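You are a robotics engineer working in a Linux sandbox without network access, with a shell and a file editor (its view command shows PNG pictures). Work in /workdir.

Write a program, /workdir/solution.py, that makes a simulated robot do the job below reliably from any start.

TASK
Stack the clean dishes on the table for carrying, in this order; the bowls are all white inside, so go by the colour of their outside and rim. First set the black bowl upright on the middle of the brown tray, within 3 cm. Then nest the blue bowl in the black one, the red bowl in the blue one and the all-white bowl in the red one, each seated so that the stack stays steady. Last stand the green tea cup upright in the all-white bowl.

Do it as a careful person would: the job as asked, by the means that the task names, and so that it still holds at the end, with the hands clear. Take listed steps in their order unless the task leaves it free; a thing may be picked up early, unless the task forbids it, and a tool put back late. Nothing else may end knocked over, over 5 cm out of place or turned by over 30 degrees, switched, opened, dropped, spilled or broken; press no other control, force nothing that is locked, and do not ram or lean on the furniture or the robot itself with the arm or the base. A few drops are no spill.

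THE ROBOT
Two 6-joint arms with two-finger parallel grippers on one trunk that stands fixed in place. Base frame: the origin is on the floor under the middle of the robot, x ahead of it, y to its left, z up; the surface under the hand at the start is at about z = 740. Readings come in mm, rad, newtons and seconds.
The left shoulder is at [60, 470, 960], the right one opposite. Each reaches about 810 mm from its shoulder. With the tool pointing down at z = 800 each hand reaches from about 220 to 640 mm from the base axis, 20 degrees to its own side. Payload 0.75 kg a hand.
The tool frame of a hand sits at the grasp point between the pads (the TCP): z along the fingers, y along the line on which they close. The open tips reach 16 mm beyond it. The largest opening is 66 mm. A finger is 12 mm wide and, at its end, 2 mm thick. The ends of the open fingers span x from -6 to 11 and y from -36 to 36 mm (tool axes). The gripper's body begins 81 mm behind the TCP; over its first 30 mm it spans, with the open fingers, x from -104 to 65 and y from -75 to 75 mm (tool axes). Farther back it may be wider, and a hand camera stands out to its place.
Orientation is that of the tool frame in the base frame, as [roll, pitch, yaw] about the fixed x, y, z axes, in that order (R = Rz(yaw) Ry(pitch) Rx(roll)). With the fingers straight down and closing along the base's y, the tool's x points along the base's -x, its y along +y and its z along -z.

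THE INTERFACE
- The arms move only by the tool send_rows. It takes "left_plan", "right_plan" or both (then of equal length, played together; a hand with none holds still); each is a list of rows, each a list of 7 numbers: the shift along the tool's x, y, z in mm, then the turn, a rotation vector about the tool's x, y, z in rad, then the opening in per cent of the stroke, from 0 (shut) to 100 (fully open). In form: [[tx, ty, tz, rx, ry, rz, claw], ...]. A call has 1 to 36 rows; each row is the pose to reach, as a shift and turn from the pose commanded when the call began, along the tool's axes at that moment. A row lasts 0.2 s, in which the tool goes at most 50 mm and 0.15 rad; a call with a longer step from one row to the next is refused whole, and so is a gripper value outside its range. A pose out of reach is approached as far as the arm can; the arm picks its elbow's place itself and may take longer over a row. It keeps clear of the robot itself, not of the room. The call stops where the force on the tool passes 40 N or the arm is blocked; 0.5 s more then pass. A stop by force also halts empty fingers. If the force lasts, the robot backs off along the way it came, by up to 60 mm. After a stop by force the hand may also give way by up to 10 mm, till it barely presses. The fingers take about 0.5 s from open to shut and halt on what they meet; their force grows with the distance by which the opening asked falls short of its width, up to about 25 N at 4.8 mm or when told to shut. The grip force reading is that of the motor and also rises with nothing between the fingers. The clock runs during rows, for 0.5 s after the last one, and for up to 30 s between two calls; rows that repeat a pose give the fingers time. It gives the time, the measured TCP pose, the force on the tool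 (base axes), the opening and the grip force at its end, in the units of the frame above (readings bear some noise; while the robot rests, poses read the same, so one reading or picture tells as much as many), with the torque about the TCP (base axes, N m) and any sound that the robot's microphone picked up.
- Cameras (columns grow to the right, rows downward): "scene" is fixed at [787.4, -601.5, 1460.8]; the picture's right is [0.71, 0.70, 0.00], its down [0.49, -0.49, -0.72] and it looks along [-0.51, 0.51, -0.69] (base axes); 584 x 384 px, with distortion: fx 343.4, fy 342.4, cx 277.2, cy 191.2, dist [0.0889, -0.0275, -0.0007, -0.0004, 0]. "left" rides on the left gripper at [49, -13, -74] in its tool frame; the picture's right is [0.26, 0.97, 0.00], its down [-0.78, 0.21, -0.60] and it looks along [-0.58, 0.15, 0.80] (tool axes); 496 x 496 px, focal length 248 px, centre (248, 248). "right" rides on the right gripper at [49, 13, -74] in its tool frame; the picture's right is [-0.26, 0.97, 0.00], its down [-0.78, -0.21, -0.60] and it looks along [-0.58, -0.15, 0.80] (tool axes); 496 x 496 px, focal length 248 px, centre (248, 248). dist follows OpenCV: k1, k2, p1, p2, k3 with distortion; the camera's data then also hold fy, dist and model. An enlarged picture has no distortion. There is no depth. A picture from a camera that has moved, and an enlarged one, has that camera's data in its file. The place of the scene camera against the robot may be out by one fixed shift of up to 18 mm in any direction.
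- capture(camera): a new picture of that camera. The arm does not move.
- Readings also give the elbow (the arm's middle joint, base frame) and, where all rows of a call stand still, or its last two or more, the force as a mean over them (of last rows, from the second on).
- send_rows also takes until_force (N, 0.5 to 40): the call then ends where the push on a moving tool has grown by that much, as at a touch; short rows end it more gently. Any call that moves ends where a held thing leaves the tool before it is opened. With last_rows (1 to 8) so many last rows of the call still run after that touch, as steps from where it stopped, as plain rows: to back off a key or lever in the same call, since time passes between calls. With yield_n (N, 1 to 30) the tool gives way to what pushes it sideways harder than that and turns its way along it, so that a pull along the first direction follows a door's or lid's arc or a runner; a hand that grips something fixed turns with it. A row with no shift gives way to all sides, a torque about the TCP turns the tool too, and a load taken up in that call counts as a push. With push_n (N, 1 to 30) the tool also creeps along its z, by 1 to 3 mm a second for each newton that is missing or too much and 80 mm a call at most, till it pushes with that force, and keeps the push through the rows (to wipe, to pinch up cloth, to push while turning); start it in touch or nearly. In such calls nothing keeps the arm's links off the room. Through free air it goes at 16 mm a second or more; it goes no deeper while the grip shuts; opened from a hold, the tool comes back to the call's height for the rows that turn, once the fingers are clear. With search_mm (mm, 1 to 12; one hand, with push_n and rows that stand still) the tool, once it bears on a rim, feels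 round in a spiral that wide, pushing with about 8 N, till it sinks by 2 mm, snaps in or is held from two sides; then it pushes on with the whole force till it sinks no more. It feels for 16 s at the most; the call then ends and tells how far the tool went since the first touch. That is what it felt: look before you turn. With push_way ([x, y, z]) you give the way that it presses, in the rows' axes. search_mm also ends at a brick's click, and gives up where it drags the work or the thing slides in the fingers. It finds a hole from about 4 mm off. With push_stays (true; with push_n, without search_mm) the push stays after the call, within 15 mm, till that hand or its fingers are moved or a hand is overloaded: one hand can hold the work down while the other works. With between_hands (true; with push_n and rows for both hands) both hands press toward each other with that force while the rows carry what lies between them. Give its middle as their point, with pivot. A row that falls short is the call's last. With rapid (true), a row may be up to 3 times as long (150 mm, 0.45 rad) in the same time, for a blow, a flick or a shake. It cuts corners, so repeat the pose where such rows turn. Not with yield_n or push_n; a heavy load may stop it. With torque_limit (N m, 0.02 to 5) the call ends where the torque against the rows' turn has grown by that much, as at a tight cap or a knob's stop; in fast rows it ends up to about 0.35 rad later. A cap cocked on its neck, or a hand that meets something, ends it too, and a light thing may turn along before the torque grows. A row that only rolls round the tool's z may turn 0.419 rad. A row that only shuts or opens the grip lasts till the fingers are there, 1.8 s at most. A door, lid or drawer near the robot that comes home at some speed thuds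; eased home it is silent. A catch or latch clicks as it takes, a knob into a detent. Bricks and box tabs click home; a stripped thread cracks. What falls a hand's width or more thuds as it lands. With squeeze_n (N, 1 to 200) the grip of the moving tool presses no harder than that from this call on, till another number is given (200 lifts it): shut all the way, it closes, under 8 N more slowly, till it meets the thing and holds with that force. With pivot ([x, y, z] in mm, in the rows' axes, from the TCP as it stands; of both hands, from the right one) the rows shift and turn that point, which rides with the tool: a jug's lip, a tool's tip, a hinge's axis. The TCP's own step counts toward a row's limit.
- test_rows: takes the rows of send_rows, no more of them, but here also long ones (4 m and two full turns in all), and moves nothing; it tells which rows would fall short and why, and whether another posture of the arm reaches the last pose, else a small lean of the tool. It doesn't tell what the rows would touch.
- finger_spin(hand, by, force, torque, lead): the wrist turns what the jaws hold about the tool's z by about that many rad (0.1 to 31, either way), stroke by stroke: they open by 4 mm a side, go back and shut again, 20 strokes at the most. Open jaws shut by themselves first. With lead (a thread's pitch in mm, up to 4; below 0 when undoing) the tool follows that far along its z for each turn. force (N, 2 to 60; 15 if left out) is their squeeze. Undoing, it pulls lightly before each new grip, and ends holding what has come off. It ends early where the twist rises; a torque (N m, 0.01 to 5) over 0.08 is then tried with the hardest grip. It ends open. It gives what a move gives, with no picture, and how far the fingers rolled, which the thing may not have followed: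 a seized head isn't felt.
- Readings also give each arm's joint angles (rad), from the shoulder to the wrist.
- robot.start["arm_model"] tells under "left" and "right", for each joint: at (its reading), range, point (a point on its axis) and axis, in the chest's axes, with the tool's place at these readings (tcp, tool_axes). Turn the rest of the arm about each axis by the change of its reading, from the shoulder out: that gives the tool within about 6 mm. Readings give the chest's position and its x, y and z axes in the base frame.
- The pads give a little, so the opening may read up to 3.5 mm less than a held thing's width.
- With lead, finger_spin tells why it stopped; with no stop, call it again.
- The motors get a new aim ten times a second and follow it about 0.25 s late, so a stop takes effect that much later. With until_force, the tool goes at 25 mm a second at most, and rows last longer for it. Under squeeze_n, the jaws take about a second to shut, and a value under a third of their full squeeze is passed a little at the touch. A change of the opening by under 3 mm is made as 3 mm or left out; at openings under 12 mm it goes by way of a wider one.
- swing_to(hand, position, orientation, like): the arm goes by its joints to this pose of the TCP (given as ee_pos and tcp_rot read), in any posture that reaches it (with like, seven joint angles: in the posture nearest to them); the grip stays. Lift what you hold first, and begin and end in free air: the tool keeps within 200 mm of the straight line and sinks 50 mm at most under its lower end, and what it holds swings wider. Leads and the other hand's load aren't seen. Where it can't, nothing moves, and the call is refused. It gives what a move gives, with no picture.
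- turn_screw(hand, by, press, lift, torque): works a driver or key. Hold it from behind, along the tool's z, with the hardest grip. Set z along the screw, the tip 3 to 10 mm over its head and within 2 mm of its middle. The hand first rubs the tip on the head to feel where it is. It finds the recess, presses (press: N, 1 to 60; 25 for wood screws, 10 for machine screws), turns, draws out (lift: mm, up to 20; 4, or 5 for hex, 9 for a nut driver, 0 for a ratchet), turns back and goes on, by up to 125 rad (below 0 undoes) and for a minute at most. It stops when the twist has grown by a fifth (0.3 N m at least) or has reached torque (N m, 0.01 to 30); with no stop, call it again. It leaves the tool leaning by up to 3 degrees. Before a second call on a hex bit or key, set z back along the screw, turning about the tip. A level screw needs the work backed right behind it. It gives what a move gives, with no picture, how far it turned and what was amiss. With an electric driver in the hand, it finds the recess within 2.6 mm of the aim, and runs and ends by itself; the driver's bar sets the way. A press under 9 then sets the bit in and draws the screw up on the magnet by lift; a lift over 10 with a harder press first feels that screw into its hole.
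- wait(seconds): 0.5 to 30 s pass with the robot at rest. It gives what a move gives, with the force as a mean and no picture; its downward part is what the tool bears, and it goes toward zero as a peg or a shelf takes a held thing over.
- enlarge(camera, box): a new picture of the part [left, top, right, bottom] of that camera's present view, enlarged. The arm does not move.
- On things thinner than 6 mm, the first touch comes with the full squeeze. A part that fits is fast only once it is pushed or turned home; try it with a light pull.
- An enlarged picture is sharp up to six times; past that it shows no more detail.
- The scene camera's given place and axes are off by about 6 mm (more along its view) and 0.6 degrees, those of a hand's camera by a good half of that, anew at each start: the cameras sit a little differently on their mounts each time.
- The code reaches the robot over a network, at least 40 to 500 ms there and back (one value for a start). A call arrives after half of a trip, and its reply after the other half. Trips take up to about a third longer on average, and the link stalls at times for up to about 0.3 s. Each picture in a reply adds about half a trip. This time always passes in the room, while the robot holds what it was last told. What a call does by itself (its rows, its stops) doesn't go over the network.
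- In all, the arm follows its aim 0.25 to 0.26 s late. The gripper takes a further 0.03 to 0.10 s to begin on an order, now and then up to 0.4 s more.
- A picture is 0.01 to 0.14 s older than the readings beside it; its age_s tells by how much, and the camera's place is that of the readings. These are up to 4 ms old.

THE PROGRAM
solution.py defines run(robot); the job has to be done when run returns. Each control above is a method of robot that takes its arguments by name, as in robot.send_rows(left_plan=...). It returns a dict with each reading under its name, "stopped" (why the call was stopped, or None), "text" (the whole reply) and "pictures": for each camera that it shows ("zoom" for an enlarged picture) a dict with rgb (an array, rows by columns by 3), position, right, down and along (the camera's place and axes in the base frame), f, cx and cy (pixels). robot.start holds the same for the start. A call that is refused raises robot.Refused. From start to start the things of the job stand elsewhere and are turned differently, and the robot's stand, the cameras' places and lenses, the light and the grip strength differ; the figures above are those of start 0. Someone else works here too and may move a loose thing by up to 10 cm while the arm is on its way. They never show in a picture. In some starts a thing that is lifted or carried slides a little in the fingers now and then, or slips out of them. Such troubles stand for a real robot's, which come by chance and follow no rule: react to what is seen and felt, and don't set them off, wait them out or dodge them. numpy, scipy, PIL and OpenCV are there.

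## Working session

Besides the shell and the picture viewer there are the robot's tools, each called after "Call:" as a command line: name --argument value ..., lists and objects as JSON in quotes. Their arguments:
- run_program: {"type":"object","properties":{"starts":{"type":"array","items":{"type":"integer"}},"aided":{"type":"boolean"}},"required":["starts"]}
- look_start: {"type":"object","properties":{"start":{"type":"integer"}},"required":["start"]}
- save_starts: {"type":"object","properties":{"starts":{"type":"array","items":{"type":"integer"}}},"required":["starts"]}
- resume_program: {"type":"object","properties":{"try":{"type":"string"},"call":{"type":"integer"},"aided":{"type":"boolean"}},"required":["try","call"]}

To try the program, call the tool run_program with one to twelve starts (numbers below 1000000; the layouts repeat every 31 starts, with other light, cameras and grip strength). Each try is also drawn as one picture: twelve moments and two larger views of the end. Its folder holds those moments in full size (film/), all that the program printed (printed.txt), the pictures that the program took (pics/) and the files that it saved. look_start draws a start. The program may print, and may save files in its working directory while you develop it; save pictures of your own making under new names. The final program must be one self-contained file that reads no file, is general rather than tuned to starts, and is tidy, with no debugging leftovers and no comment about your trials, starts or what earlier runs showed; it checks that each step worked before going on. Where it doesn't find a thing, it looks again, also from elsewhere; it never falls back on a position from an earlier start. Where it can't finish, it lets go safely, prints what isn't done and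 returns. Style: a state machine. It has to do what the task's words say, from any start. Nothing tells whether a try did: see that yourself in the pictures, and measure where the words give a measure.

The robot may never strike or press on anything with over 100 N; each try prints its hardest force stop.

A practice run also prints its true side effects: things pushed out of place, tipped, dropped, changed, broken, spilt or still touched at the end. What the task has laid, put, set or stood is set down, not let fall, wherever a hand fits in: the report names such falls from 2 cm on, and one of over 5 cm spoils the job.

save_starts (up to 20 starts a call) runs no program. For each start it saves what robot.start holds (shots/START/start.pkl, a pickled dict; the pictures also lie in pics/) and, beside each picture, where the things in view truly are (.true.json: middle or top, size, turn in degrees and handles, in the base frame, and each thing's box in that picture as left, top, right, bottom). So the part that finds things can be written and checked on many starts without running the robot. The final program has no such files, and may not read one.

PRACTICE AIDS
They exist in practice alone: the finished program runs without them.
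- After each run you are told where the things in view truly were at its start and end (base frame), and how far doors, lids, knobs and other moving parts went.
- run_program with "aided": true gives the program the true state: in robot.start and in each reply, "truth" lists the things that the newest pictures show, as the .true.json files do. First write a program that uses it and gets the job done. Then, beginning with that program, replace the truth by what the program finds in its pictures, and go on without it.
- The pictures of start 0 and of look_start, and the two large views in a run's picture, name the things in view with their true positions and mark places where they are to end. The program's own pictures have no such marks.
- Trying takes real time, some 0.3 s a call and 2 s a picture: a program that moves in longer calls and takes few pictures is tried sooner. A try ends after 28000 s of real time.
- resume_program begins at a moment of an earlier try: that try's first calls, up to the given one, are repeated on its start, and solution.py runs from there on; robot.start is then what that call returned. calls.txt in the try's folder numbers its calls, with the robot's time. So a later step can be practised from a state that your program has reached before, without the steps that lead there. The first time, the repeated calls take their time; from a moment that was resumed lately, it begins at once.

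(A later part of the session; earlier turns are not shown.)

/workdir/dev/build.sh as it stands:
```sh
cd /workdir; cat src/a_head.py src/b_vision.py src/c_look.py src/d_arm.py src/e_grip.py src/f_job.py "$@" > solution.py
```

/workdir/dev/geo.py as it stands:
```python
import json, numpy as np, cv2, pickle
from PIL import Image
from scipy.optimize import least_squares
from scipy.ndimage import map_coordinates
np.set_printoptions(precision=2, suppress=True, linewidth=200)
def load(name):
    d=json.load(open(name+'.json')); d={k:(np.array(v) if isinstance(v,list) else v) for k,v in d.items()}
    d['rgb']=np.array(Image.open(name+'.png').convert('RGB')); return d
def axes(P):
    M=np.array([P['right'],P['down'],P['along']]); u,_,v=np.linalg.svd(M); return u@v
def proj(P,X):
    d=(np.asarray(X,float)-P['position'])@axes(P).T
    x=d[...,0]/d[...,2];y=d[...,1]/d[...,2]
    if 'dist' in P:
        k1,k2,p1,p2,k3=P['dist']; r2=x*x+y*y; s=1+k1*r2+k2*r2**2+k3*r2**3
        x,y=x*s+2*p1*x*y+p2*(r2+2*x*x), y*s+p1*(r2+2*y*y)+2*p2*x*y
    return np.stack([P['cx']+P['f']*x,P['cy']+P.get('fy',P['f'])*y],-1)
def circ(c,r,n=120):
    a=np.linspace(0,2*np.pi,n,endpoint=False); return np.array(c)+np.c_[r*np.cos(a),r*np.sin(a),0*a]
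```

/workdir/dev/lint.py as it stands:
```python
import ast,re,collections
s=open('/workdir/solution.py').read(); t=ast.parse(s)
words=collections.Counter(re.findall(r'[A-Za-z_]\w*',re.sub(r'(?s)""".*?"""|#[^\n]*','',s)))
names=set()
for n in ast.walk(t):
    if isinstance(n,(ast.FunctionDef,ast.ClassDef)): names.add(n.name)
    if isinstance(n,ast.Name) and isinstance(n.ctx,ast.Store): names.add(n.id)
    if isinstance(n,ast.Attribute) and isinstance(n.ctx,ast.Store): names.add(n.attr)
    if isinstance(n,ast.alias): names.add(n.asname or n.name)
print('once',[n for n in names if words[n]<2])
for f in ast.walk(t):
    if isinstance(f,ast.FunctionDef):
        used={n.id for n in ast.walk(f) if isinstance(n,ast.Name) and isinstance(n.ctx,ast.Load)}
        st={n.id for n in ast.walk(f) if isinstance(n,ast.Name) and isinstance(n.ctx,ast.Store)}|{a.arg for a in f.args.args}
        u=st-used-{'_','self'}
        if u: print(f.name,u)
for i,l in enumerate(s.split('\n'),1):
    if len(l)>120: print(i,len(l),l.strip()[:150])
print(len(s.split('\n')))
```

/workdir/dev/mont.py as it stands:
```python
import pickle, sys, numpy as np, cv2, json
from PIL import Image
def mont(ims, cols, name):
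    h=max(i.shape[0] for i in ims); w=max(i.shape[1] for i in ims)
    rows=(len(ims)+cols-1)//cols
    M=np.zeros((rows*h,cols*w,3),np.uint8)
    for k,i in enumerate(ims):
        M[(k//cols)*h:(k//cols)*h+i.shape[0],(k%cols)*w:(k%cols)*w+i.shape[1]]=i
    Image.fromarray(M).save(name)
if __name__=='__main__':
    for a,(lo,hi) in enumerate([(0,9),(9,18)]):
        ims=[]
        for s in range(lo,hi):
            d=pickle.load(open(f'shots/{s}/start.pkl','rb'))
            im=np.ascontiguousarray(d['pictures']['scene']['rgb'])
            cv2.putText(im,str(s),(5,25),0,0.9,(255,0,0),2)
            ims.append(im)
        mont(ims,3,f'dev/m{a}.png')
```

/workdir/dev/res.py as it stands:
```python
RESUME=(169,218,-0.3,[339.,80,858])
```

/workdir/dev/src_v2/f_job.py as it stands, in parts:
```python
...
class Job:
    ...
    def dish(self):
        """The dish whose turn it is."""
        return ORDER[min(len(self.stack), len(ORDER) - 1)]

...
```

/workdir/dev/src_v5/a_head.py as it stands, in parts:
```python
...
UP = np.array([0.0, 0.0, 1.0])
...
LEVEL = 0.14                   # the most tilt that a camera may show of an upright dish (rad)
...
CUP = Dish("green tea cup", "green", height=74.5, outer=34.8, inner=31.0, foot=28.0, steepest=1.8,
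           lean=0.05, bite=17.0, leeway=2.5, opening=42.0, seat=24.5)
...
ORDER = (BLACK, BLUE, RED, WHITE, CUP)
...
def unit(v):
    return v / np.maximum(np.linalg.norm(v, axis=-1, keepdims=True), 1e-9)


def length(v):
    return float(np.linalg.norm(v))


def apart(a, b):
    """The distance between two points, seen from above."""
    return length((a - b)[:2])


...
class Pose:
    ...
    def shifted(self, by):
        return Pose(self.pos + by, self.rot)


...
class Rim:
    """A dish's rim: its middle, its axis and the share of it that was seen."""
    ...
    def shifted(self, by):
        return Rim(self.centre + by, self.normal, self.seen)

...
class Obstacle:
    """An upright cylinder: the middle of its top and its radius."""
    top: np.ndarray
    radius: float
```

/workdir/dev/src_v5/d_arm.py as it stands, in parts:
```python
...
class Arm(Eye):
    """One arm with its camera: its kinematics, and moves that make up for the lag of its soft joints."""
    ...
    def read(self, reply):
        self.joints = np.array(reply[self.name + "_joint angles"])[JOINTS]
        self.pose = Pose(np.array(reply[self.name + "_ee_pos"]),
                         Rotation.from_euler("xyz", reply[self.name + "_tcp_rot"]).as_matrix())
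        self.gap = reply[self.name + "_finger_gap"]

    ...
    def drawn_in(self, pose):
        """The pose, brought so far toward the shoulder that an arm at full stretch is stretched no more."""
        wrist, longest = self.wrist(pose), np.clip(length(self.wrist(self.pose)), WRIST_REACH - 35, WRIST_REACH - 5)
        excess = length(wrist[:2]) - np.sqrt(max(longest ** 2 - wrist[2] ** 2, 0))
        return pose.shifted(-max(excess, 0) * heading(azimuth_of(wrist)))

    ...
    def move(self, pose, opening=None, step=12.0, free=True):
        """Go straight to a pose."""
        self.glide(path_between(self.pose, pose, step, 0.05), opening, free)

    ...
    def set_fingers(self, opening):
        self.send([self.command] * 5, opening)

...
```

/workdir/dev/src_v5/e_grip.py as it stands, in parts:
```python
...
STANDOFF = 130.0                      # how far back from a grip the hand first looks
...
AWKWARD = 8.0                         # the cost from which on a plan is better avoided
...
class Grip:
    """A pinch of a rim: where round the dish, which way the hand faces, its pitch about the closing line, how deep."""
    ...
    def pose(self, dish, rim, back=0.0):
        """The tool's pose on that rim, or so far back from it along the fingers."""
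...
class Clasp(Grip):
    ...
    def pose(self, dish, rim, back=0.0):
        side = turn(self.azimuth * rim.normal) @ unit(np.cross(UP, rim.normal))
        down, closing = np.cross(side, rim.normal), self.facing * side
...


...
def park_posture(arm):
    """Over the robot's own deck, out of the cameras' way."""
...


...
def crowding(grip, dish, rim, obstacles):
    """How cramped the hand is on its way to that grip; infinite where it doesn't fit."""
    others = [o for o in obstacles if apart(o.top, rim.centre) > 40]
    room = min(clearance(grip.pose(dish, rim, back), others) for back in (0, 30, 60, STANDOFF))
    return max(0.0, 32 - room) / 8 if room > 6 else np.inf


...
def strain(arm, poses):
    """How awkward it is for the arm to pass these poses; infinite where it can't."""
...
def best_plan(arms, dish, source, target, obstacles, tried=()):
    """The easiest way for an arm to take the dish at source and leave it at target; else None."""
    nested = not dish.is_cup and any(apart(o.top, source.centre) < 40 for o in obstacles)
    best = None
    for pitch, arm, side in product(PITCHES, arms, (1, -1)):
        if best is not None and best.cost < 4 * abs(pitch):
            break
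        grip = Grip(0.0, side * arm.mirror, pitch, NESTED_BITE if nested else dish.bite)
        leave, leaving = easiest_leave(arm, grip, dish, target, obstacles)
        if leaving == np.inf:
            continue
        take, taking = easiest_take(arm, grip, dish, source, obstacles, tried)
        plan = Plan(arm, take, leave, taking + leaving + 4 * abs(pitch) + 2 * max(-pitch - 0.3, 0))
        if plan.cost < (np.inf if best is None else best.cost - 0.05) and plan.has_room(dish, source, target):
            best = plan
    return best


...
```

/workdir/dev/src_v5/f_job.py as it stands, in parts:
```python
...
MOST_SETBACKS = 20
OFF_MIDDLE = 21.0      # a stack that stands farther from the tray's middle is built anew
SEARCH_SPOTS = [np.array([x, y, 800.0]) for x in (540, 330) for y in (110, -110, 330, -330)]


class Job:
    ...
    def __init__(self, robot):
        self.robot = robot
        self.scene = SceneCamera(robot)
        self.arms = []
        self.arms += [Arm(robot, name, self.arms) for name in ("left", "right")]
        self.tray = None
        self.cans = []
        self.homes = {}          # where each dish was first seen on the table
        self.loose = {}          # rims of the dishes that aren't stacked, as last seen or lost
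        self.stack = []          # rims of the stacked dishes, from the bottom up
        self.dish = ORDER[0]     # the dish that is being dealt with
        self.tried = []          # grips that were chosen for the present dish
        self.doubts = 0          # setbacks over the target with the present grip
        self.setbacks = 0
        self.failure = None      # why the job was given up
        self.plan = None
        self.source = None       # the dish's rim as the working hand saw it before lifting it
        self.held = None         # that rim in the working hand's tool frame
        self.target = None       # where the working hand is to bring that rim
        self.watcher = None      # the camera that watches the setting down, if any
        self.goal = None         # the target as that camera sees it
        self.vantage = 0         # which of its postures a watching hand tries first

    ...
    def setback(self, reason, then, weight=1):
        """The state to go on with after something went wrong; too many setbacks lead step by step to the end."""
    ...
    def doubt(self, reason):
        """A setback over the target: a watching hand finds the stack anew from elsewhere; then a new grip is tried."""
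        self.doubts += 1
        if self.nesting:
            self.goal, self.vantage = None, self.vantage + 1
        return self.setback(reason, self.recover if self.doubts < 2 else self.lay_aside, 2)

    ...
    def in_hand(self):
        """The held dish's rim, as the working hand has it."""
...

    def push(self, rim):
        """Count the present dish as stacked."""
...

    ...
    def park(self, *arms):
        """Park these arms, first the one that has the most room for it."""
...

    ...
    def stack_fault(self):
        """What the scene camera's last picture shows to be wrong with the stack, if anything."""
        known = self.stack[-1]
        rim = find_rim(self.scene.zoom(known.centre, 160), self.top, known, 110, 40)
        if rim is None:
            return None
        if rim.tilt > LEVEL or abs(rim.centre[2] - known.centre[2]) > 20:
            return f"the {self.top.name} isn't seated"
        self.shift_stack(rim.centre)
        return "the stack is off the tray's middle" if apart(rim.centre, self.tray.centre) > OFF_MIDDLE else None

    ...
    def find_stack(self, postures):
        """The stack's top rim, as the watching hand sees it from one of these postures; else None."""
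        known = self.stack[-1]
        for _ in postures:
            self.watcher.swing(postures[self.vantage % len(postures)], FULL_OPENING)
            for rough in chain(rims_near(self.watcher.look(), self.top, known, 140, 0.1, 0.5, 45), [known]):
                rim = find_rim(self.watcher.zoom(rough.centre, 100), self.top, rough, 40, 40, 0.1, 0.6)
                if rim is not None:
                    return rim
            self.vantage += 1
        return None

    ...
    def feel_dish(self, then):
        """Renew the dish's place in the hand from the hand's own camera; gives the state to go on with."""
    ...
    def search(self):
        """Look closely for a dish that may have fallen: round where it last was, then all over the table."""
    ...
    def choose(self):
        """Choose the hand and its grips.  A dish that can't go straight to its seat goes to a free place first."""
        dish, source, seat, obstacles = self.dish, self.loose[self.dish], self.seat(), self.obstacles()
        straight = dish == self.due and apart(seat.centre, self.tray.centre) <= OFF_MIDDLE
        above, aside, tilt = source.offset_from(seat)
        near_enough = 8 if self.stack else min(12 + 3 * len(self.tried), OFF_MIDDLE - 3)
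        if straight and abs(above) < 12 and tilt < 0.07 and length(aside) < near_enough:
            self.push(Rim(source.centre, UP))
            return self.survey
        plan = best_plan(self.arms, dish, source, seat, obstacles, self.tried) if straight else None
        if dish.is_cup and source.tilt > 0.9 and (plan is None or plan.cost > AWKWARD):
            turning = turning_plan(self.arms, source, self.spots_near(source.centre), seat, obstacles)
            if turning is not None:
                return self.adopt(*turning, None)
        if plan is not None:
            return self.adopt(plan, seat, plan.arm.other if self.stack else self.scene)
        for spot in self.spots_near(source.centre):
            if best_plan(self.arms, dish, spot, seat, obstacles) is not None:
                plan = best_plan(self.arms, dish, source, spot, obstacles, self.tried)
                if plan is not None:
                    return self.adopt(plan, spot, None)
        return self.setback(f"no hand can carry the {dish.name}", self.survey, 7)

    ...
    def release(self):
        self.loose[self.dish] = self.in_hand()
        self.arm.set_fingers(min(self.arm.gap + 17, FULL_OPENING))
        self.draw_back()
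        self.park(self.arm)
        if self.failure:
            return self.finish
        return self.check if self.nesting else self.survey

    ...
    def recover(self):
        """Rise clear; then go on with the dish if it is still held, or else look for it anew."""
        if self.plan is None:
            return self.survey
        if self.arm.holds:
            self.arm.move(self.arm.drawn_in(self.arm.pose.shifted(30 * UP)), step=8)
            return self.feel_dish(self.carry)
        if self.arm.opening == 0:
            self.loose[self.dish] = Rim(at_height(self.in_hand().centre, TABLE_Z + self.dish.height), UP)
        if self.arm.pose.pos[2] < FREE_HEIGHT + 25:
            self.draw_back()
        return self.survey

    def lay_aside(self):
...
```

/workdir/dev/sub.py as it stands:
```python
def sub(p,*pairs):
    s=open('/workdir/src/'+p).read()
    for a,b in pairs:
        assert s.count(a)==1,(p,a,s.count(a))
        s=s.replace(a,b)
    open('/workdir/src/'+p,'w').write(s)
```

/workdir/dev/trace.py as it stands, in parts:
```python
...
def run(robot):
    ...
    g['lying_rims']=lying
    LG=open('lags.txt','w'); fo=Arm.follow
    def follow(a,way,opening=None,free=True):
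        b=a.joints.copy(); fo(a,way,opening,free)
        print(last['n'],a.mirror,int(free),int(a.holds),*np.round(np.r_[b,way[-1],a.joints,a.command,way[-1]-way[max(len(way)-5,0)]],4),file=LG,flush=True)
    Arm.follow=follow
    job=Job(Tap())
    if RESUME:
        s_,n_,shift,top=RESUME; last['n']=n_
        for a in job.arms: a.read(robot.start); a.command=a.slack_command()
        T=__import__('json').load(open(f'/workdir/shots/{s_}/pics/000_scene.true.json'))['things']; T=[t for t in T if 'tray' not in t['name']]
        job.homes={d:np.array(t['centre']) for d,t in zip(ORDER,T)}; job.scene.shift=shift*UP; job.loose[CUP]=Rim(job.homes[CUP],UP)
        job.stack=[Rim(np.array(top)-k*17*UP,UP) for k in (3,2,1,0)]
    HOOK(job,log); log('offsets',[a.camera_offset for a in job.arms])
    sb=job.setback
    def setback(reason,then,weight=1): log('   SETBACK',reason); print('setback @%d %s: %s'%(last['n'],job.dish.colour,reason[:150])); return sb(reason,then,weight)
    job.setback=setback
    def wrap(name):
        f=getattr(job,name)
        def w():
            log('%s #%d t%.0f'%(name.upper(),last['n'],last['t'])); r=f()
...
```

View /workdir/runs/034_start199/film.png

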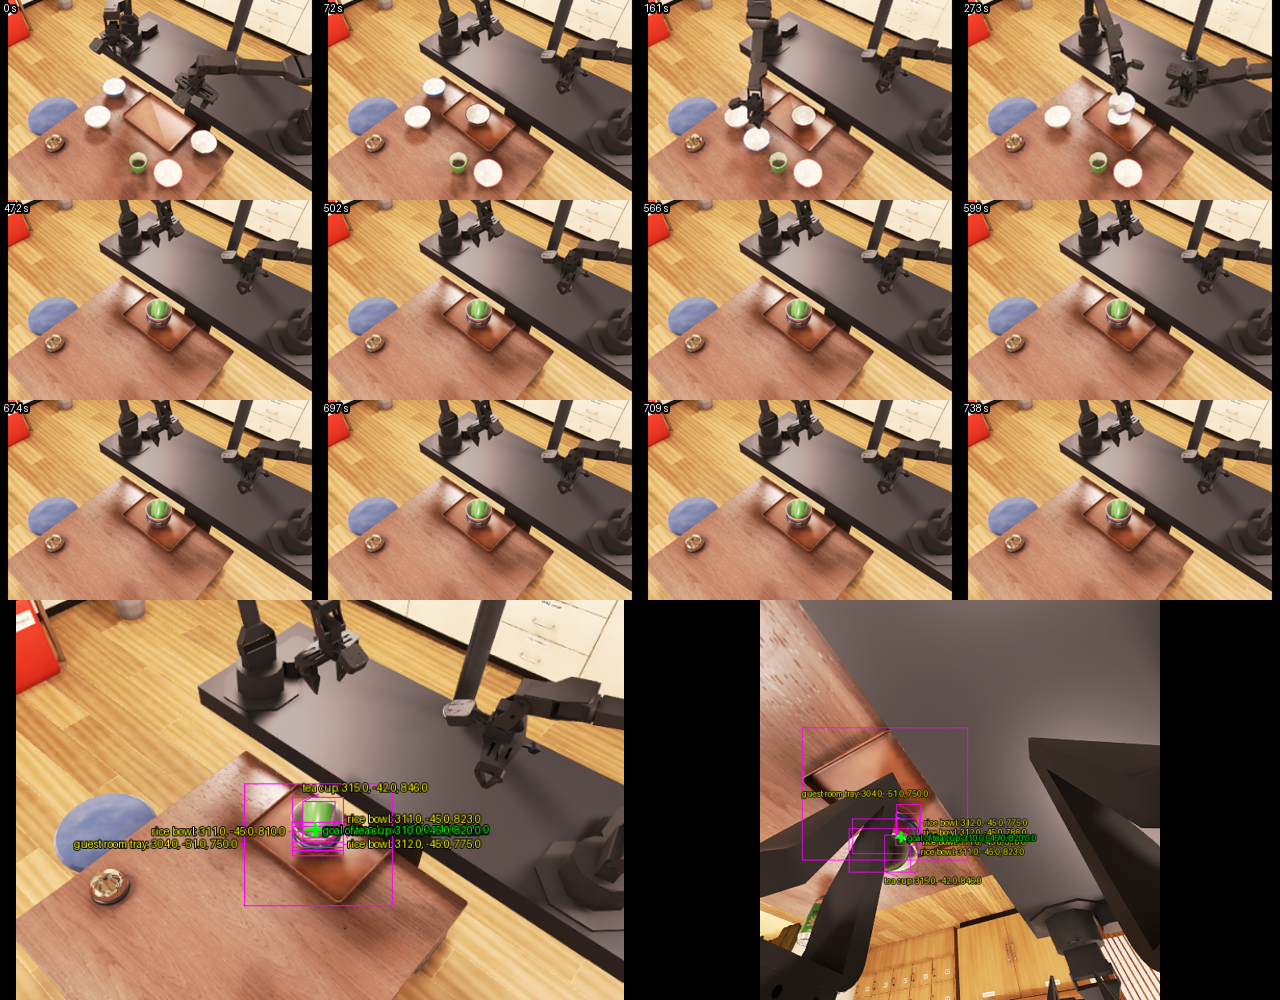

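```bash
cd /workdir/dev && cat > t45.py <<'EOF'
from lib import *
import time
class R: pass
r=R(); r.start=pickle.load(open('/workdir/shots/13/start.pkl','rb')); arms=[]; arms+=[Arm(r,h,arms) for h in('left','right')]
for b in arms: b.joints=park_posture(b)
top=np.array([319.,-35,863]); ob=[Obstacle(top-17*k*UP,57.9) for k in range(4)]
seat=Rim(top+24.5*UP,UP); src=Rim(np.array([294.,-67,860]),unit(np.array([-.74,-.44,.5])))
print(best_plan(arms,CUP,src,seat,ob))
for arm in arms:
  for pitch in (0,.45,-.45,.9):
    for side in (1,-1):
      out=[]
      for az in np.radians(np.arange(0,360,45)):
        g=Grip(az,side,pitch,17); out.append('%4.1f/%4.1f'%(crowding(g,CUP,src,ob),strain(arm,[g.pose(CUP,src,STANDOFF),g.pose(CUP,src),g.pose(CUP,src).shifted(60*UP)])))
      print(arm.name,pitch,side,*out)
EOF
python t45.py
```

```text
None
left 0 1  inf/ inf  inf/ inf  inf/ inf  inf/ inf  inf/ inf  inf/ inf  inf/ inf  inf/ inf
left 0 -1  inf/ inf  inf/ inf  inf/ inf  inf/ inf  inf/ inf  inf/ inf  inf/ inf  inf/ inf
left 0.45 1  inf/ inf  inf/ 0.5  inf/ inf  inf/ inf  inf/ inf  inf/ inf  inf/ inf  inf/ inf
left 0.45 -1  inf/ inf  inf/ inf  inf/ inf  inf/ 0.7  inf/ inf  inf/ 2.3  inf/ inf  inf/ inf
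left -0.45 1  inf/ inf  inf/ inf  inf/ inf  inf/ 0.8  inf/ 0.3  inf/ inf  inf/ inf  inf/ inf
left -0.45 -1  inf/ 0.9  inf/ 0.5  inf/ inf  inf/ inf  inf/ inf  inf/ inf  inf/ inf  inf/ inf
left 0.9 1  inf/ inf  inf/ inf  inf/ inf  inf/ inf  inf/ inf  inf/ inf  inf/ inf  inf/ inf
left 0.9 -1  inf/ inf  inf/ inf  inf/ inf  inf/ 0.0  inf/ 1.4  inf/ inf  inf/ inf  inf/ inf
right 0 1  inf/ inf  inf/ inf  inf/ inf  inf/ inf  inf/ inf  inf/ inf  inf/ inf  inf/ inf
right 0 -1  inf/ inf  inf/ inf  inf/ inf  inf/ inf  inf/ inf  inf/ inf  inf/ inf  inf/ inf
right 0.45 1  inf/ 0.3  inf/ 0.6  inf/ inf  inf/ inf  inf/ inf  inf/ inf  inf/ inf  inf/ 0.2
right 0.45 -1  inf/ inf  inf/ inf  inf/ 0.8  inf/ 0.1  inf/ 0.4  inf/ inf  inf/ inf  inf/ inf
right -0.45 1  inf/ inf  inf/ inf  inf/ inf  inf/ 0.1  inf/ 0.4  inf/ inf  inf/ inf  inf/ inf
right -0.45 -1  inf/ 0.7  inf/ inf  inf/ inf  inf/ inf  inf/ inf  inf/ inf  inf/ inf  inf/ 0.3
right 0.9 1  inf/ 0.1  inf/ 0.6  inf/ inf  inf/ inf  inf/ inf  inf/ inf  inf/ 0.1  inf/ 0.0
right 0.9 -1  inf/ inf  inf/ inf  inf/ 0.0  inf/ 0.0  inf/ 0.2  inf/ 0.7  inf/ inf  inf/ inf
```

```bash
cd /workdir && sed -n '/#232/,$p' runs/034_start187/trace.txt | cut -c1-200; for d in runs/034_* runs/030_*; do tail -1 $d/trace.txt | grep -o "t[0-9]*y" | tr '\n' ' '; echo $d; done
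```

```text
   #232 straddle green NONE  TRUE 
   SETBACK the fingers don't get round the green tea cup's rim
RECOVER #232 t322
SURVEY #234 t326
   #238 find_dishes green [ 520. -183.  814.] d[-16.   6. -16.] n0.1 s1.00  TRUE [ 533 -178  778]t0y-7
   #240 stack_fault white [ 337. -141.  866.] d[-1.  0. -2.] n7.9 s0.89  TRUE [ 350 -130  837]t8y161 [ 349 -127  815]t7y-142
CHOOSE #240 t334
    green right az -148/-130 f1 p0.00 c0.0 tray [ 340. -150.  760.] cans [array([656.,  72., 862.])] shift [0.  0.  7.1]
WATCH #240 t334
   #243 find_stack white [ 348. -132.  860.] d[ 1. -1. -2.] n9.1 s0.94  TRUE [ 350 -130  837]t8y161 [ 349 -127  815]t7y-142
REACH #243 t340
   #245 reach green [ 538. -183.  812.] d[18.  0. -1.] n3.5 s0.98  TRUE [ 533 -178  778]t0y-7
STRADDLE #245 t346
   #247 straddle green [ 535. -177.  812.] d[-4. -0. -1.] n3.5 s0.81 togo [ 4.2 -2.1 31.1] TRUE [ 533 -178  778]t0y-7
   #249 straddle green [ 533. -175.  813.] d[-1.  1.  0.] n3.0 s0.72 togo [ 0.8  6.9 -5.6] TRUE [ 533 -178  778]t0y-7
   #251 straddle green [ 533. -175.  812.] d[ 0.  0. -1.] n3.1 s0.77 togo [ 0.2 -2.4  1.3] TRUE [ 533 -178  778]t0y-7
PINCH #251 t353
   F [ 2.4  0.4 -0.5] gap 5.0 z 814.4
LIFT #252 t355
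   #254 held_rim green [ 535. -175.  833.] d[ 4. -1.  1.] n1.7 s0.63  TRUE [ 534 -177  798]t1y-11
CARRY #254 t356
   #256 held_rim green [ 351. -133.  979.] d[ 0. -0. -0.] n3.9 s0.62  TRUE [ 348 -136  944]t1y8 [ 350 -130  837]t8y161
AIM #256 t361
   #258 sight green [ 347. -136.  975.] d[-3. 17.  5.] n0.9 s0.74 above 89.5 aside [ 4.3 12.8] tilt 8.7 F [12.2 14.9  1.1] TRUE [ 348 -136  944]t1y8 [ 350 -130  837]t8y161
LOWER #258 t361
   #260 sight green [ 348. -144.  910.] d[ 5. -3.  1.] n8.6 s0.79 above 26.8 aside [ 2.9 -3.8] tilt 0.8 F [1.5 3.8 5.8] TRUE [ 350 -139  880]t8y6 [ 350 -130  837]t8y161
   #262 sight green [ 347. -137.  894.] d[ 1.  0. -0.] n8.6 s0.83 above 9.5 aside [1.  0.3] tilt 0.6 F [2.2 1.9 6. ] TRUE [ 349 -133  863]t8y7 [ 350 -130  837]t8y161
SET_DOWN #262 t366
   #268 sight green [ 348. -136.  885.] d[ 1. -1. -0.] n9.4 s0.83 above 0.2 aside [ 1.3 -0.6] tilt 0.6 F [-4.7 -3.2 -6.2] TRUE [ 350 -132  854]t9y6 [ 350 -129  837]t9y161
   F [-4.7 -3.2 -6.2] gap 5.0 z 884.3
RELEASE #268 t372
CHECK #272 t384
   #273 check green [ 348. -135.  886.] d[1. 0. 2.] n9.7 s0.92 above 1.5 aside [0.7 0.5] tilt 0.7 F [ 3.4 14.2  3.5] TRUE [ 350 -132  854]t9y6 [ 350 -129  837]t9y161
SURVEY #273 t384
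   #277 stack_fault green [ 339. -145.  893.] d[ 2. -4. -1.] n8.3 s1.00  TRUE [ 350 -132  854]t9y6 [ 350 -129  837]t9y161
   SETBACK the green tea cup isn't seated
SURVEY #277 t388
   #287 stack_fault white NONE  TRUE [ 350 -132  854]t9y6 [ 350 -129  837]t9y161
SEARCH #287 t388
   #289 lying green at [ 337. -141.  892.] ['[ 336. -144.  890.] n[ -5. -14.  99.] s0.99'] 1.0s TRUE [ 350 -132  854]t9y6 [ 350 -129  837]t9y161
CHOOSE #289 t388
    green right az -280/-130 f-1 p0.00 c0.4 tray [ 340. -150.  760.] cans [array([656.,  72., 862.])] shift [0.  0.  7.1]
WATCH #289 t388
REACH #289 t388
   #291 reach green [ 357. -141.  889.] d[21.  2. -1.] n7.9 s0.97  TRUE [ 350 -132  854]t9y6 [ 350 -129  837]t9y161
STRADDLE #291 t401
   #293 straddle green [ 351. -137.  888.] d[-5.  5. -1.] n8.0 s0.86 togo [ 5.4  4.8 30.5] TRUE [ 350 -132  854]t9y6 [ 350 -129  837]t9y161
   #295 straddle green [ 350. -135.  889.] d[-1.  2.  0.] n8.0 s0.79 togo [ 1.6  2.  -0.3] TRUE [ 350 -132  854]t9y6 [ 350 -129  837]t9y161
PINCH #295 t406
   F [0.6 1.9 5.8] gap 5.0 z 890.3
LIFT #296 t408
   #298 held_rim green [ 351. -139.  914.] d[ 4. -2.  1.] n6.6 s0.58  TRUE [ 349 -136  879]t8y14 [ 350 -130  836]t7y161
CARRY #298 t410
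   #301 held_rim green [ 335. -139.  979.] d[-0.  0. -0.] n0.6 s0.62  TRUE [ 331 -137  946]t4y167 [ 350 -130  836]t7y161
AIM #301 t420
STEP_ASIDE #301 t420
WATCH #302 t423
   #305 find_stack white [ 349. -131.  859.] d[ 1. -1. -2.] n7.6 s0.94  TRUE [ 350 -130  836]t7y161 [ 349 -127  815]t7y-142
CARRY #305 t426
   #307 held_rim green [ 345. -128.  975.] d[ 0. -0.  0.] n0.6 s0.64  TRUE [ 342 -127  941]t3y167 [ 350 -130  836]t7y161
AIM #307 t430
   #309 sight green [ 343. -130.  972.] d[ 0. 12.  6.] n4.2 s0.79 above 87.1 aside [-3.2 15.3] tilt 4.4 F [ -9.7 -12.4  -6.6] TRUE [ 342 -127  941]t3y167 [ 350 -130  836]t7y161
LOWER #309 t430
   #311 sight green [ 349. -140.  911.] d[ 3. -4.  1.] n6.7 s0.83 above 28.2 aside [ 0.7 -2.9] tilt 1.0 F [1.7 3.1 5.5] TRUE [ 349 -137  880]t6y166 [ 350 -130  836]t7y161
   #313 sight green [ 350. -137.  895.] d[ 1. -0.  0.] n7.3 s0.83 above 12.0 aside [ 1.4 -1.8] tilt 0.5 F [2.2 2.5 5.9] TRUE [ 350 -134  864]t7y166 [ 350 -130  836]t7y161
SET_DOWN #313 t436
   #320 sight green [ 350. -136.  884.] d[ 0. -1. -0.] n8.3 s0.83 above 0.6 aside [ 1.8 -2.4] tilt 0.8 F [ 4.1  5.2 -1.3] TRUE [ 351 -132  853]t8y165 [ 351 -128  836]t8y160
   F [ 4.1  5.2 -1.3] gap 4.9 z 881.3
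RELEASE #320 t442
CHECK #324 t452
   #325 check green [ 350. -135.  885.] d[ 1. -2.  1.] n8.6 s0.92 above 1.2 aside [ 1.  -1.4] tilt 1.0 F [ 4.2 12.9  3.5] TRUE [ 351 -132  853]t8y165 [ 351 -128  836]t8y160
SURVEY #325 t452
   #329 stack_fault green [ 338. -143.  890.] d[ 2. -3. -4.] n7.2 s1.00  TRUE [ 351 -132  853]t8y165 [ 351 -128  836]t8y160
REPORT #329 t456
END ['bowl[ 350 -126  775]t0y96', 'tray[ 352 -141  750]t0y-90', 'bowl[ 350 -124  796]t7y32', 'bowl[ 350 -126  814]t7y-142', 'bowl[ 351 -128  836]t8y160', ' cup[ 351 -132  853]t8y165']
t0y t0y t7y t7y t8y t8y runs/034_start187
t0y t0y t0y t0y t0y t0y runs/034_start188
t0y t0y t1y t1y t1y t1y runs/034_start189
t0y t0y t0y t0y t1y t1y runs/034_start190
t0y t0y t0y t1y t1y t1y runs/034_start191
t0y t0y t0y t1y t0y t0y runs/034_start192
t0y t0y t0y t0y t0y t0y runs/034_start193
t0y t0y t1y t1y t1y t1y runs/034_start195
t0y t0y t1y t2y t2y t2y runs/034_start197
t0y t0y t1y t1y t2y t2y runs/034_start198
t0y t0y t0y t2y t2y t61y runs/034_start199
t0y t0y t0y t0y t1y t1y runs/034_start200
t0y t0y t0y t1y t1y t1y runs/030_start159
t0y t0y t0y t0y t0y t0y runs/030_start165
t0y t0y t1y t1y t1y t1y runs/030_start186
t0y t0y t1y t1y t1y t1y runs/030_start194
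t0y t0y t0y t1y t2y t2y runs/030_start196
t0y t0y t0y t1y t1y t1y runs/030_start203
t0y t0y t0y t0y t1y t1y runs/030_start204
t0y t0y t1y t0y t0y t0y runs/030_start205
```

View /workdir/runs/034_start187/film.png

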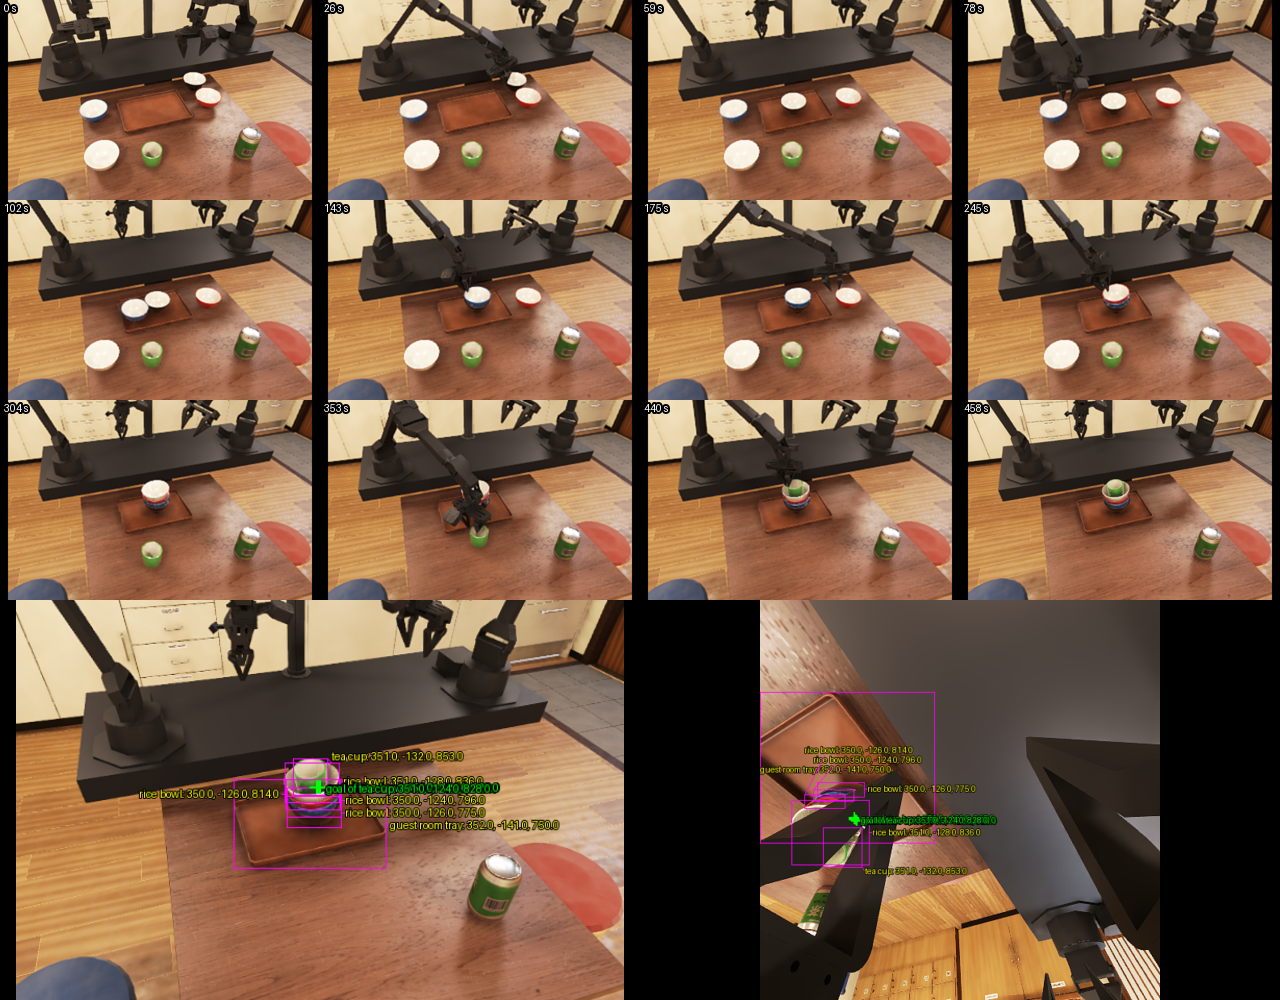

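```bash
cd /workdir && sed -n '/MISHAP red/,/#200/p' runs/034_start187/trace.txt | grep -v "find_dishes\|straddle" | cut -c1-170 | head -40; cat > /tmp/s.py <<'EOF'
import re,glob,numpy as np
R=[]
for f in glob.glob('/workdir/runs/0[23]*/trace.txt'):
    for l in open(f):
        m=re.search(r'stack_fault (\w+) \[.*?\] d\[.*?\] n(\S+) s(\S+)\s+TRUE \[.*?\]t(\d+)y',l)
        if m: R.append((float(m[2]),float(m[4]),float(m[3]),f.split('/')[-2],m[1]))
A=np.array([r[:3] for r in R]); print(len(A)); ok=A[:,1]<=2
print(np.percentile(A[ok,0],[50,90,99,100]))
for r in R:
    if r[0]>3.5: print(r)
EOF
python /tmp/s.py
```

```text
   MISHAP red 0.8217297036212206 [359.4 -77.2 930.6]
   SETBACK a move was stopped (practice mishap)
RECOVER #133 t186
SURVEY #135 t190
   #145 stack_fault blue [ 344. -136.  831.] d[-1. -5.  2.] n2.5 s0.85  TRUE [ 349 -126  796]t3y32 [ 348 -126  775]t0y93
CHOOSE #145 t194
    red right az -215/-130 f-1 p0.00 c0.8 tray [ 340. -150.  760.] cans [array([656.,  72., 862.])] shift [0.  0.  7.1]
WATCH #145 t194
REACH #145 t194
   #147 reach red [382. -19. 821.] d[16. 10.  1.] n6.3 s0.96  TRUE [374 -17 788]t7y141
STRADDLE #147 t202
PINCH #153 t208
   F [ -7.4 -15.7   2.7] gap 5.2 z 823.0
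LIFT #154 t210
   #156 held_rim red [372. -17. 836.] d[-2. -0. -1.] n6.3 s0.65  TRUE [370 -18 805]t7y140
CARRY #156 t212
   #159 held_rim red [ 349. -137.  929.] d[ 2. -2. -1.] n6.8 s0.63  TRUE [ 351 -138  903]t8y-143 [ 348 -125  797]t8y31
AIM #159 t221
STEP_ASIDE #159 t221
WATCH #160 t225
   #163 find_stack blue [ 346. -125.  823.] d[ 1. -1. -2.] n8.3 s0.93  TRUE [ 348 -125  797]t8y31 [ 348 -127  775]t0y93
CARRY #163 t228
   #165 held_rim red [ 351. -124.  922.] d[ 0.  0. -0.] n6.4 s0.62  TRUE [ 354 -125  896]t7y-142 [ 348 -125  797]t8y31
AIM #165 t232
   #167 sight red [ 350. -127.  920.] d[-4.  3.  4.] n8.2 s0.78 above 79.7 aside [ 5.9 11.4] tilt 2.0 F [ -8.9 -12.7  -3.7] TRUE [ 354 -125  897]t7y-142 [ 348 -125  797]t
LOWER #167 t232
   #169 sight red [ 348. -134.  869.] d[ 3. -3.  1.] n8.3 s0.86 above 30.3 aside [ 2.7 -2. ] tilt 1.1 F [1.6 3.  6.4] TRUE [ 350 -131  845]t7y-142 [ 348 -125  797]t8y31
   #171 sight red [ 347. -130.  851.] d[ 2. -0. -0.] n8.3 s0.85 above 12.1 aside [ 0.8 -0.9] tilt 0.0 F [3.1 2.6 6.3] TRUE [ 348 -128  827]t8y-143 [ 348 -125  797]t8y31
SET_DOWN #171 t237
   #177 sight red [ 346. -129.  839.] d[ 0. -1. -0.] n8.4 s0.85 above 0.3 aside [ 0.2 -1.6] tilt 0.4 F [ 5.7  4.6 -0.8] TRUE [ 348 -127  816]t8y-143 [ 348 -125  797]t8y31
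   F [ 5.7  4.6 -0.8] gap 4.7 z 840.4
RELEASE #177 t243
CHECK #181 t253
   #182 check red [ 346. -129.  840.] d[-0. -1.  0.] n8.2 s0.93 above 0.3 aside [-0.1 -1.1] tilt 0.2 F [ 2.2  1.2 -7.9] TRUE [ 348 -127  816]t7y-143 [ 348 -125  797]t7y31
SURVEY #182 t253
   #188 stack_fault red [ 339. -139.  847.] d[-4. -3.  1.] n7.2 s0.84  TRUE [ 348 -127  816]t7y-143 [ 348 -125  797]t7y31
CHOOSE #188 t256
    white right az -232/-130 f-1 p0.00 c0.4 tray [ 340. -150.  760.] cans [array([656.,  72., 862.])] shift [0.  0.  7.1]
WATCH #188 t256
   #191 find_stack red [ 346. -128.  839.] d[0. 1. 0.] n8.2 s0.94  TRUE [ 348 -127  816]t7y-143 [ 348 -125  797]t7y31
464
[0.7 1.6 2.7 5. ]
(7.2, 7.0, 0.84, '034_start187', 'red')
(7.9, 8.0, 0.89, '034_start187', 'white')
(7.9, 8.0, 0.89, '034_start187', 'white')
(8.3, 9.0, 1.0, '034_start187', 'green')
(7.2, 8.0, 1.0, '034_start187', 'green')
(5.0, 1.0, 0.65, '034_start198', 'blue')
```

```bash
cd /workdir && cat > /tmp/e2.py <<'EOF'
exec(open('dev/sub.py').read())
sub('e_grip.py',
("""    others = [o for o in obstacles if apart(o.top, rim.centre) > 40]
""","""    others = [o for o in obstacles if not o.bears(rim)]
"""),
("any(apart(o.top, source.centre) < 40 for o in obstacles)","any(o.bears(source) for o in obstacles)"))
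sub('a_head.py',
("""    top: np.ndarray
    radius: float
""",'''    top: np.ndarray
    radius: float

    def bears(self, rim):
        """Whether the dish with that rim lies in it or on it."""
        return apart(self.top, rim.centre) < (self.radius if rim.centre[2] > self.top[2] - 15 else 40)
'''))
sub('f_job.py',
("""OFF_MIDDLE = 21.0      # a stack that stands farther from the tray's middle is built anew
""","""OFF_MIDDLE = 21.0      # a stack that stands farther from the tray's middle is built anew
OFF_LEVEL = 0.09       # and so is one that leans more (rad)
"""),
("if rim.tilt > LEVEL or abs(rim.centre[2]","if rim.tilt > OFF_LEVEL or abs(rim.centre[2]"),
("""        self.dish = ORDER[0] ""","""        self.fallen = set()      # dishes that left the fingers and haven't been set down since
        self.dish = ORDER[0] """),
("""        if self.nesting:
            self.goal, self.vantage = None, self.vantage + 1
        return self.setback(reason, self.recover""","""        self.vantage += 1
        return self.setback(reason, self.recover"""),
('''        """Choose the hand and its grips.  A dish that can't go straight to its seat goes to a free place first."""
''','''        """Choose the hand and its grips.

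        A dish goes to a free place first if it can't go straight to its seat, or if it hides the bowl below it.
        """
'''),
("""        if straight and abs(above) < 12 and tilt < 0.07 and length(aside) < near_enough:
            self.push(Rim(source.centre, UP))
            return self.survey
""","""        if straight and dish not in self.fallen and abs(above) < 12 and tilt < 0.07 and length(aside) < near_enough:
            self.push(Rim(source.centre, UP))
            return self.survey
        straight = straight and not (self.stack and length(aside) < 60)
"""),
("""        self.loose[self.dish] = self.in_hand()
        self.arm.set_fingers(min(""","""        self.loose[self.dish] = self.in_hand()
        self.fallen.discard(self.dish)
        self.arm.set_fingers(min("""),
("""            self.arm.move(self.arm.drawn_in(self.arm.pose.shifted(30 * UP)), step=8)
            return self.feel_dish(self.carry)
        if self.arm.opening == 0:
""","""            self.arm.move(self.arm.drawn_in(self.arm.pose.shifted(30 * UP)), step=8)
            if self.nesting:
                self.goal = None
                self.park(self.watcher)
            return self.feel_dish(self.carry)
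        if self.arm.opening == 0:
            self.fallen.add(self.dish)
"""),
)
EOF
python /tmp/e2.py && sh dev/build.sh && python dev/lint.py && cd dev && python t45.py | head -1 | cut -c1-300; cd ..; echo 'RESUME=(199,293,-16.5,[319.,-35,855])' > dev/res.py && sh dev/build.sh dev/trace.py dev/res.py
```

```text
once ['__matmul__']
body_edges {'dish'}
view {'picture'}
pose {'dish'}
1779
Plan(arm=<lib.Arm object at 0x7f14b7749f90>, take=Grip(azimuth=np.float64(0.5210474304713197), facing=1, pitch=np.float64(0.3), bite=17.0), leave=Grip(azimuth=np.float64(-2.107907060203689), facing=1, pitch=np.float64(0.3), bite=17.0), cost=np.float64(2.164638337533292))
```

Call:
save_starts --starts '[199,187]'

```text
shots/199: start.pkl, pics/000_scene.true.json, pics/000_right.true.json, pics/000_left.true.json
shots/187: start.pkl, pics/000_scene.true.json, pics/000_right.true.json, pics/000_left.true.json
```

```bash
cd /workdir && cat > /tmp/e3.py <<'EOF'
exec(open('dev/sub.py').read())
sub('f_job.py',
("""        straight = straight and not (self.stack and length(aside) < 60)
        plan = best_plan(self.arms, dish, source, seat, obstacles, self.tried) if straight else None
        if dish.is_cup and source.tilt > 0.9 and (plan is None or plan.cost > AWKWARD):""",
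"""        on_stack = self.stack and length(aside) < 60
        plan = best_plan(self.arms, dish, source, seat, obstacles, self.tried) if straight and not on_stack else None
        if dish.is_cup and source.tilt > 0.9 and not on_stack and (plan is None or plan.cost > AWKWARD):"""))
EOF
python /tmp/e3.py && sh dev/build.sh && python dev/lint.py && sh dev/build.sh dev/trace.py dev/res.py
```

```text
once ['__matmul__']
body_edges {'dish'}
view {'picture'}
pose {'dish'}
1779
```

Call:
resume_program --try "034_start199" --call 293 --aided true

```text
start 199: the program ran to its end; ended at 811 s after 152 calls; force stops 0; side effects: none; picture: runs/036_start199/film.png
truly, at the start (base frame, mm): rice bowl middle [285.0, 187.0, 771.0], turned -166.0 degrees; guest room tray middle [303.0, -50.0, 750.0], turned -90.0 degrees; rice bowl middle [322.0, -330.0, 771.0], turned -178.0 degrees; rice bowl middle [494.0, 163.0, 771.0], turned -177.0 degrees; rice bowl middle [498.0, -252.0, 771.0], turned 179.0 degrees; tea cup middle [539.0, 45.0, 778.0], turned -168.0 degrees
truly, at the end (base frame, mm): rice bowl middle [312.0, -44.0, 775.0], turned -111.0 degrees; guest room tray middle [304.0, -51.0, 750.0], turned -90.0 degrees; rice bowl middle [312.0, -44.0, 788.0], turned -147.0 degrees; rice bowl middle [311.0, -44.0, 809.0], turned 128.0 degrees; rice bowl middle [312.0, -44.0, 823.0], turned -88.0 degrees; tea cup middle [312.0, -42.0, 841.0], turned -6.0 degrees
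Done: the four bowls are nested on the tray and the cup stands in the top one.
```

```bash
cd /workdir && python - <<'EOF'
s=open('dev/trace.py').read()
s=s.replace("s_,n_,shift,top=RESUME;","s_,n_,shift,top,count=(*RESUME,4)[:5];").replace("for k in (3,2,1,0)]","for k in range(count)[::-1]]")
open('dev/trace.py','w').write(s)
EOF
echo 'RESUME=(187,182,7.1,[339.,-139,847],3)' > dev/res.py && sh dev/build.sh dev/trace.py dev/res.py
```

```text
(no output)
```

Call:
resume_program --try "034_start187" --call 182 --aided true

```text
start 187: the program ran to its end; ended at 1132 s after 626 calls; force stops 0; side effects: none; picture: runs/037_start187/film.png
truly, at the start (base frame, mm): rice bowl middle [244.0, 105.0, 771.0], turned -162.0 degrees; guest room tray middle [350.0, -142.0, 750.0], turned -90.0 degrees; rice bowl middle [320.0, -395.0, 771.0], turned 14.0 degrees; rice bowl middle [384.0, 106.0, 771.0], turned 142.0 degrees; rice bowl middle [559.0, -391.0, 771.0], turned 54.0 degrees; tea cup middle [607.0, -228.0, 778.0], turned -8.0 degrees; drink can middle [670.0, 100.0, 801.0], turned -60.0 degrees
truly, at the end (base frame, mm): rice bowl middle [362.0, -130.0, 775.0], turned 113.0 degrees; guest room tray middle [352.0, -141.0, 750.0], turned -90.0 degrees; rice bowl middle [362.0, -130.0, 788.0], turned 113.0 degrees; rice bowl middle [362.0, -130.0, 801.0], turned -31.0 degrees; rice bowl middle [362.0, -130.0, 822.0], turned 174.0 degrees; tea cup middle [361.0, -129.0, 840.0], turned 175.0 degrees
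setback @188 black: the red bowl isn't seated
setback @227 red: the blue bowl isn't seated
setback @277 blue: the fingers don't get round the blue bowl's rim
setback @446 green: the stack is off the tray's middle
setback @521 green: the stack is off the tray's middle
setback @591 green: the stack is off the tray's middle
setback @621 green: the stack is off the tray's middle
setback @689 white: the all-white bowl isn't seated
Done: the four bowls are nested on the tray and the cup stands in the top one.
```

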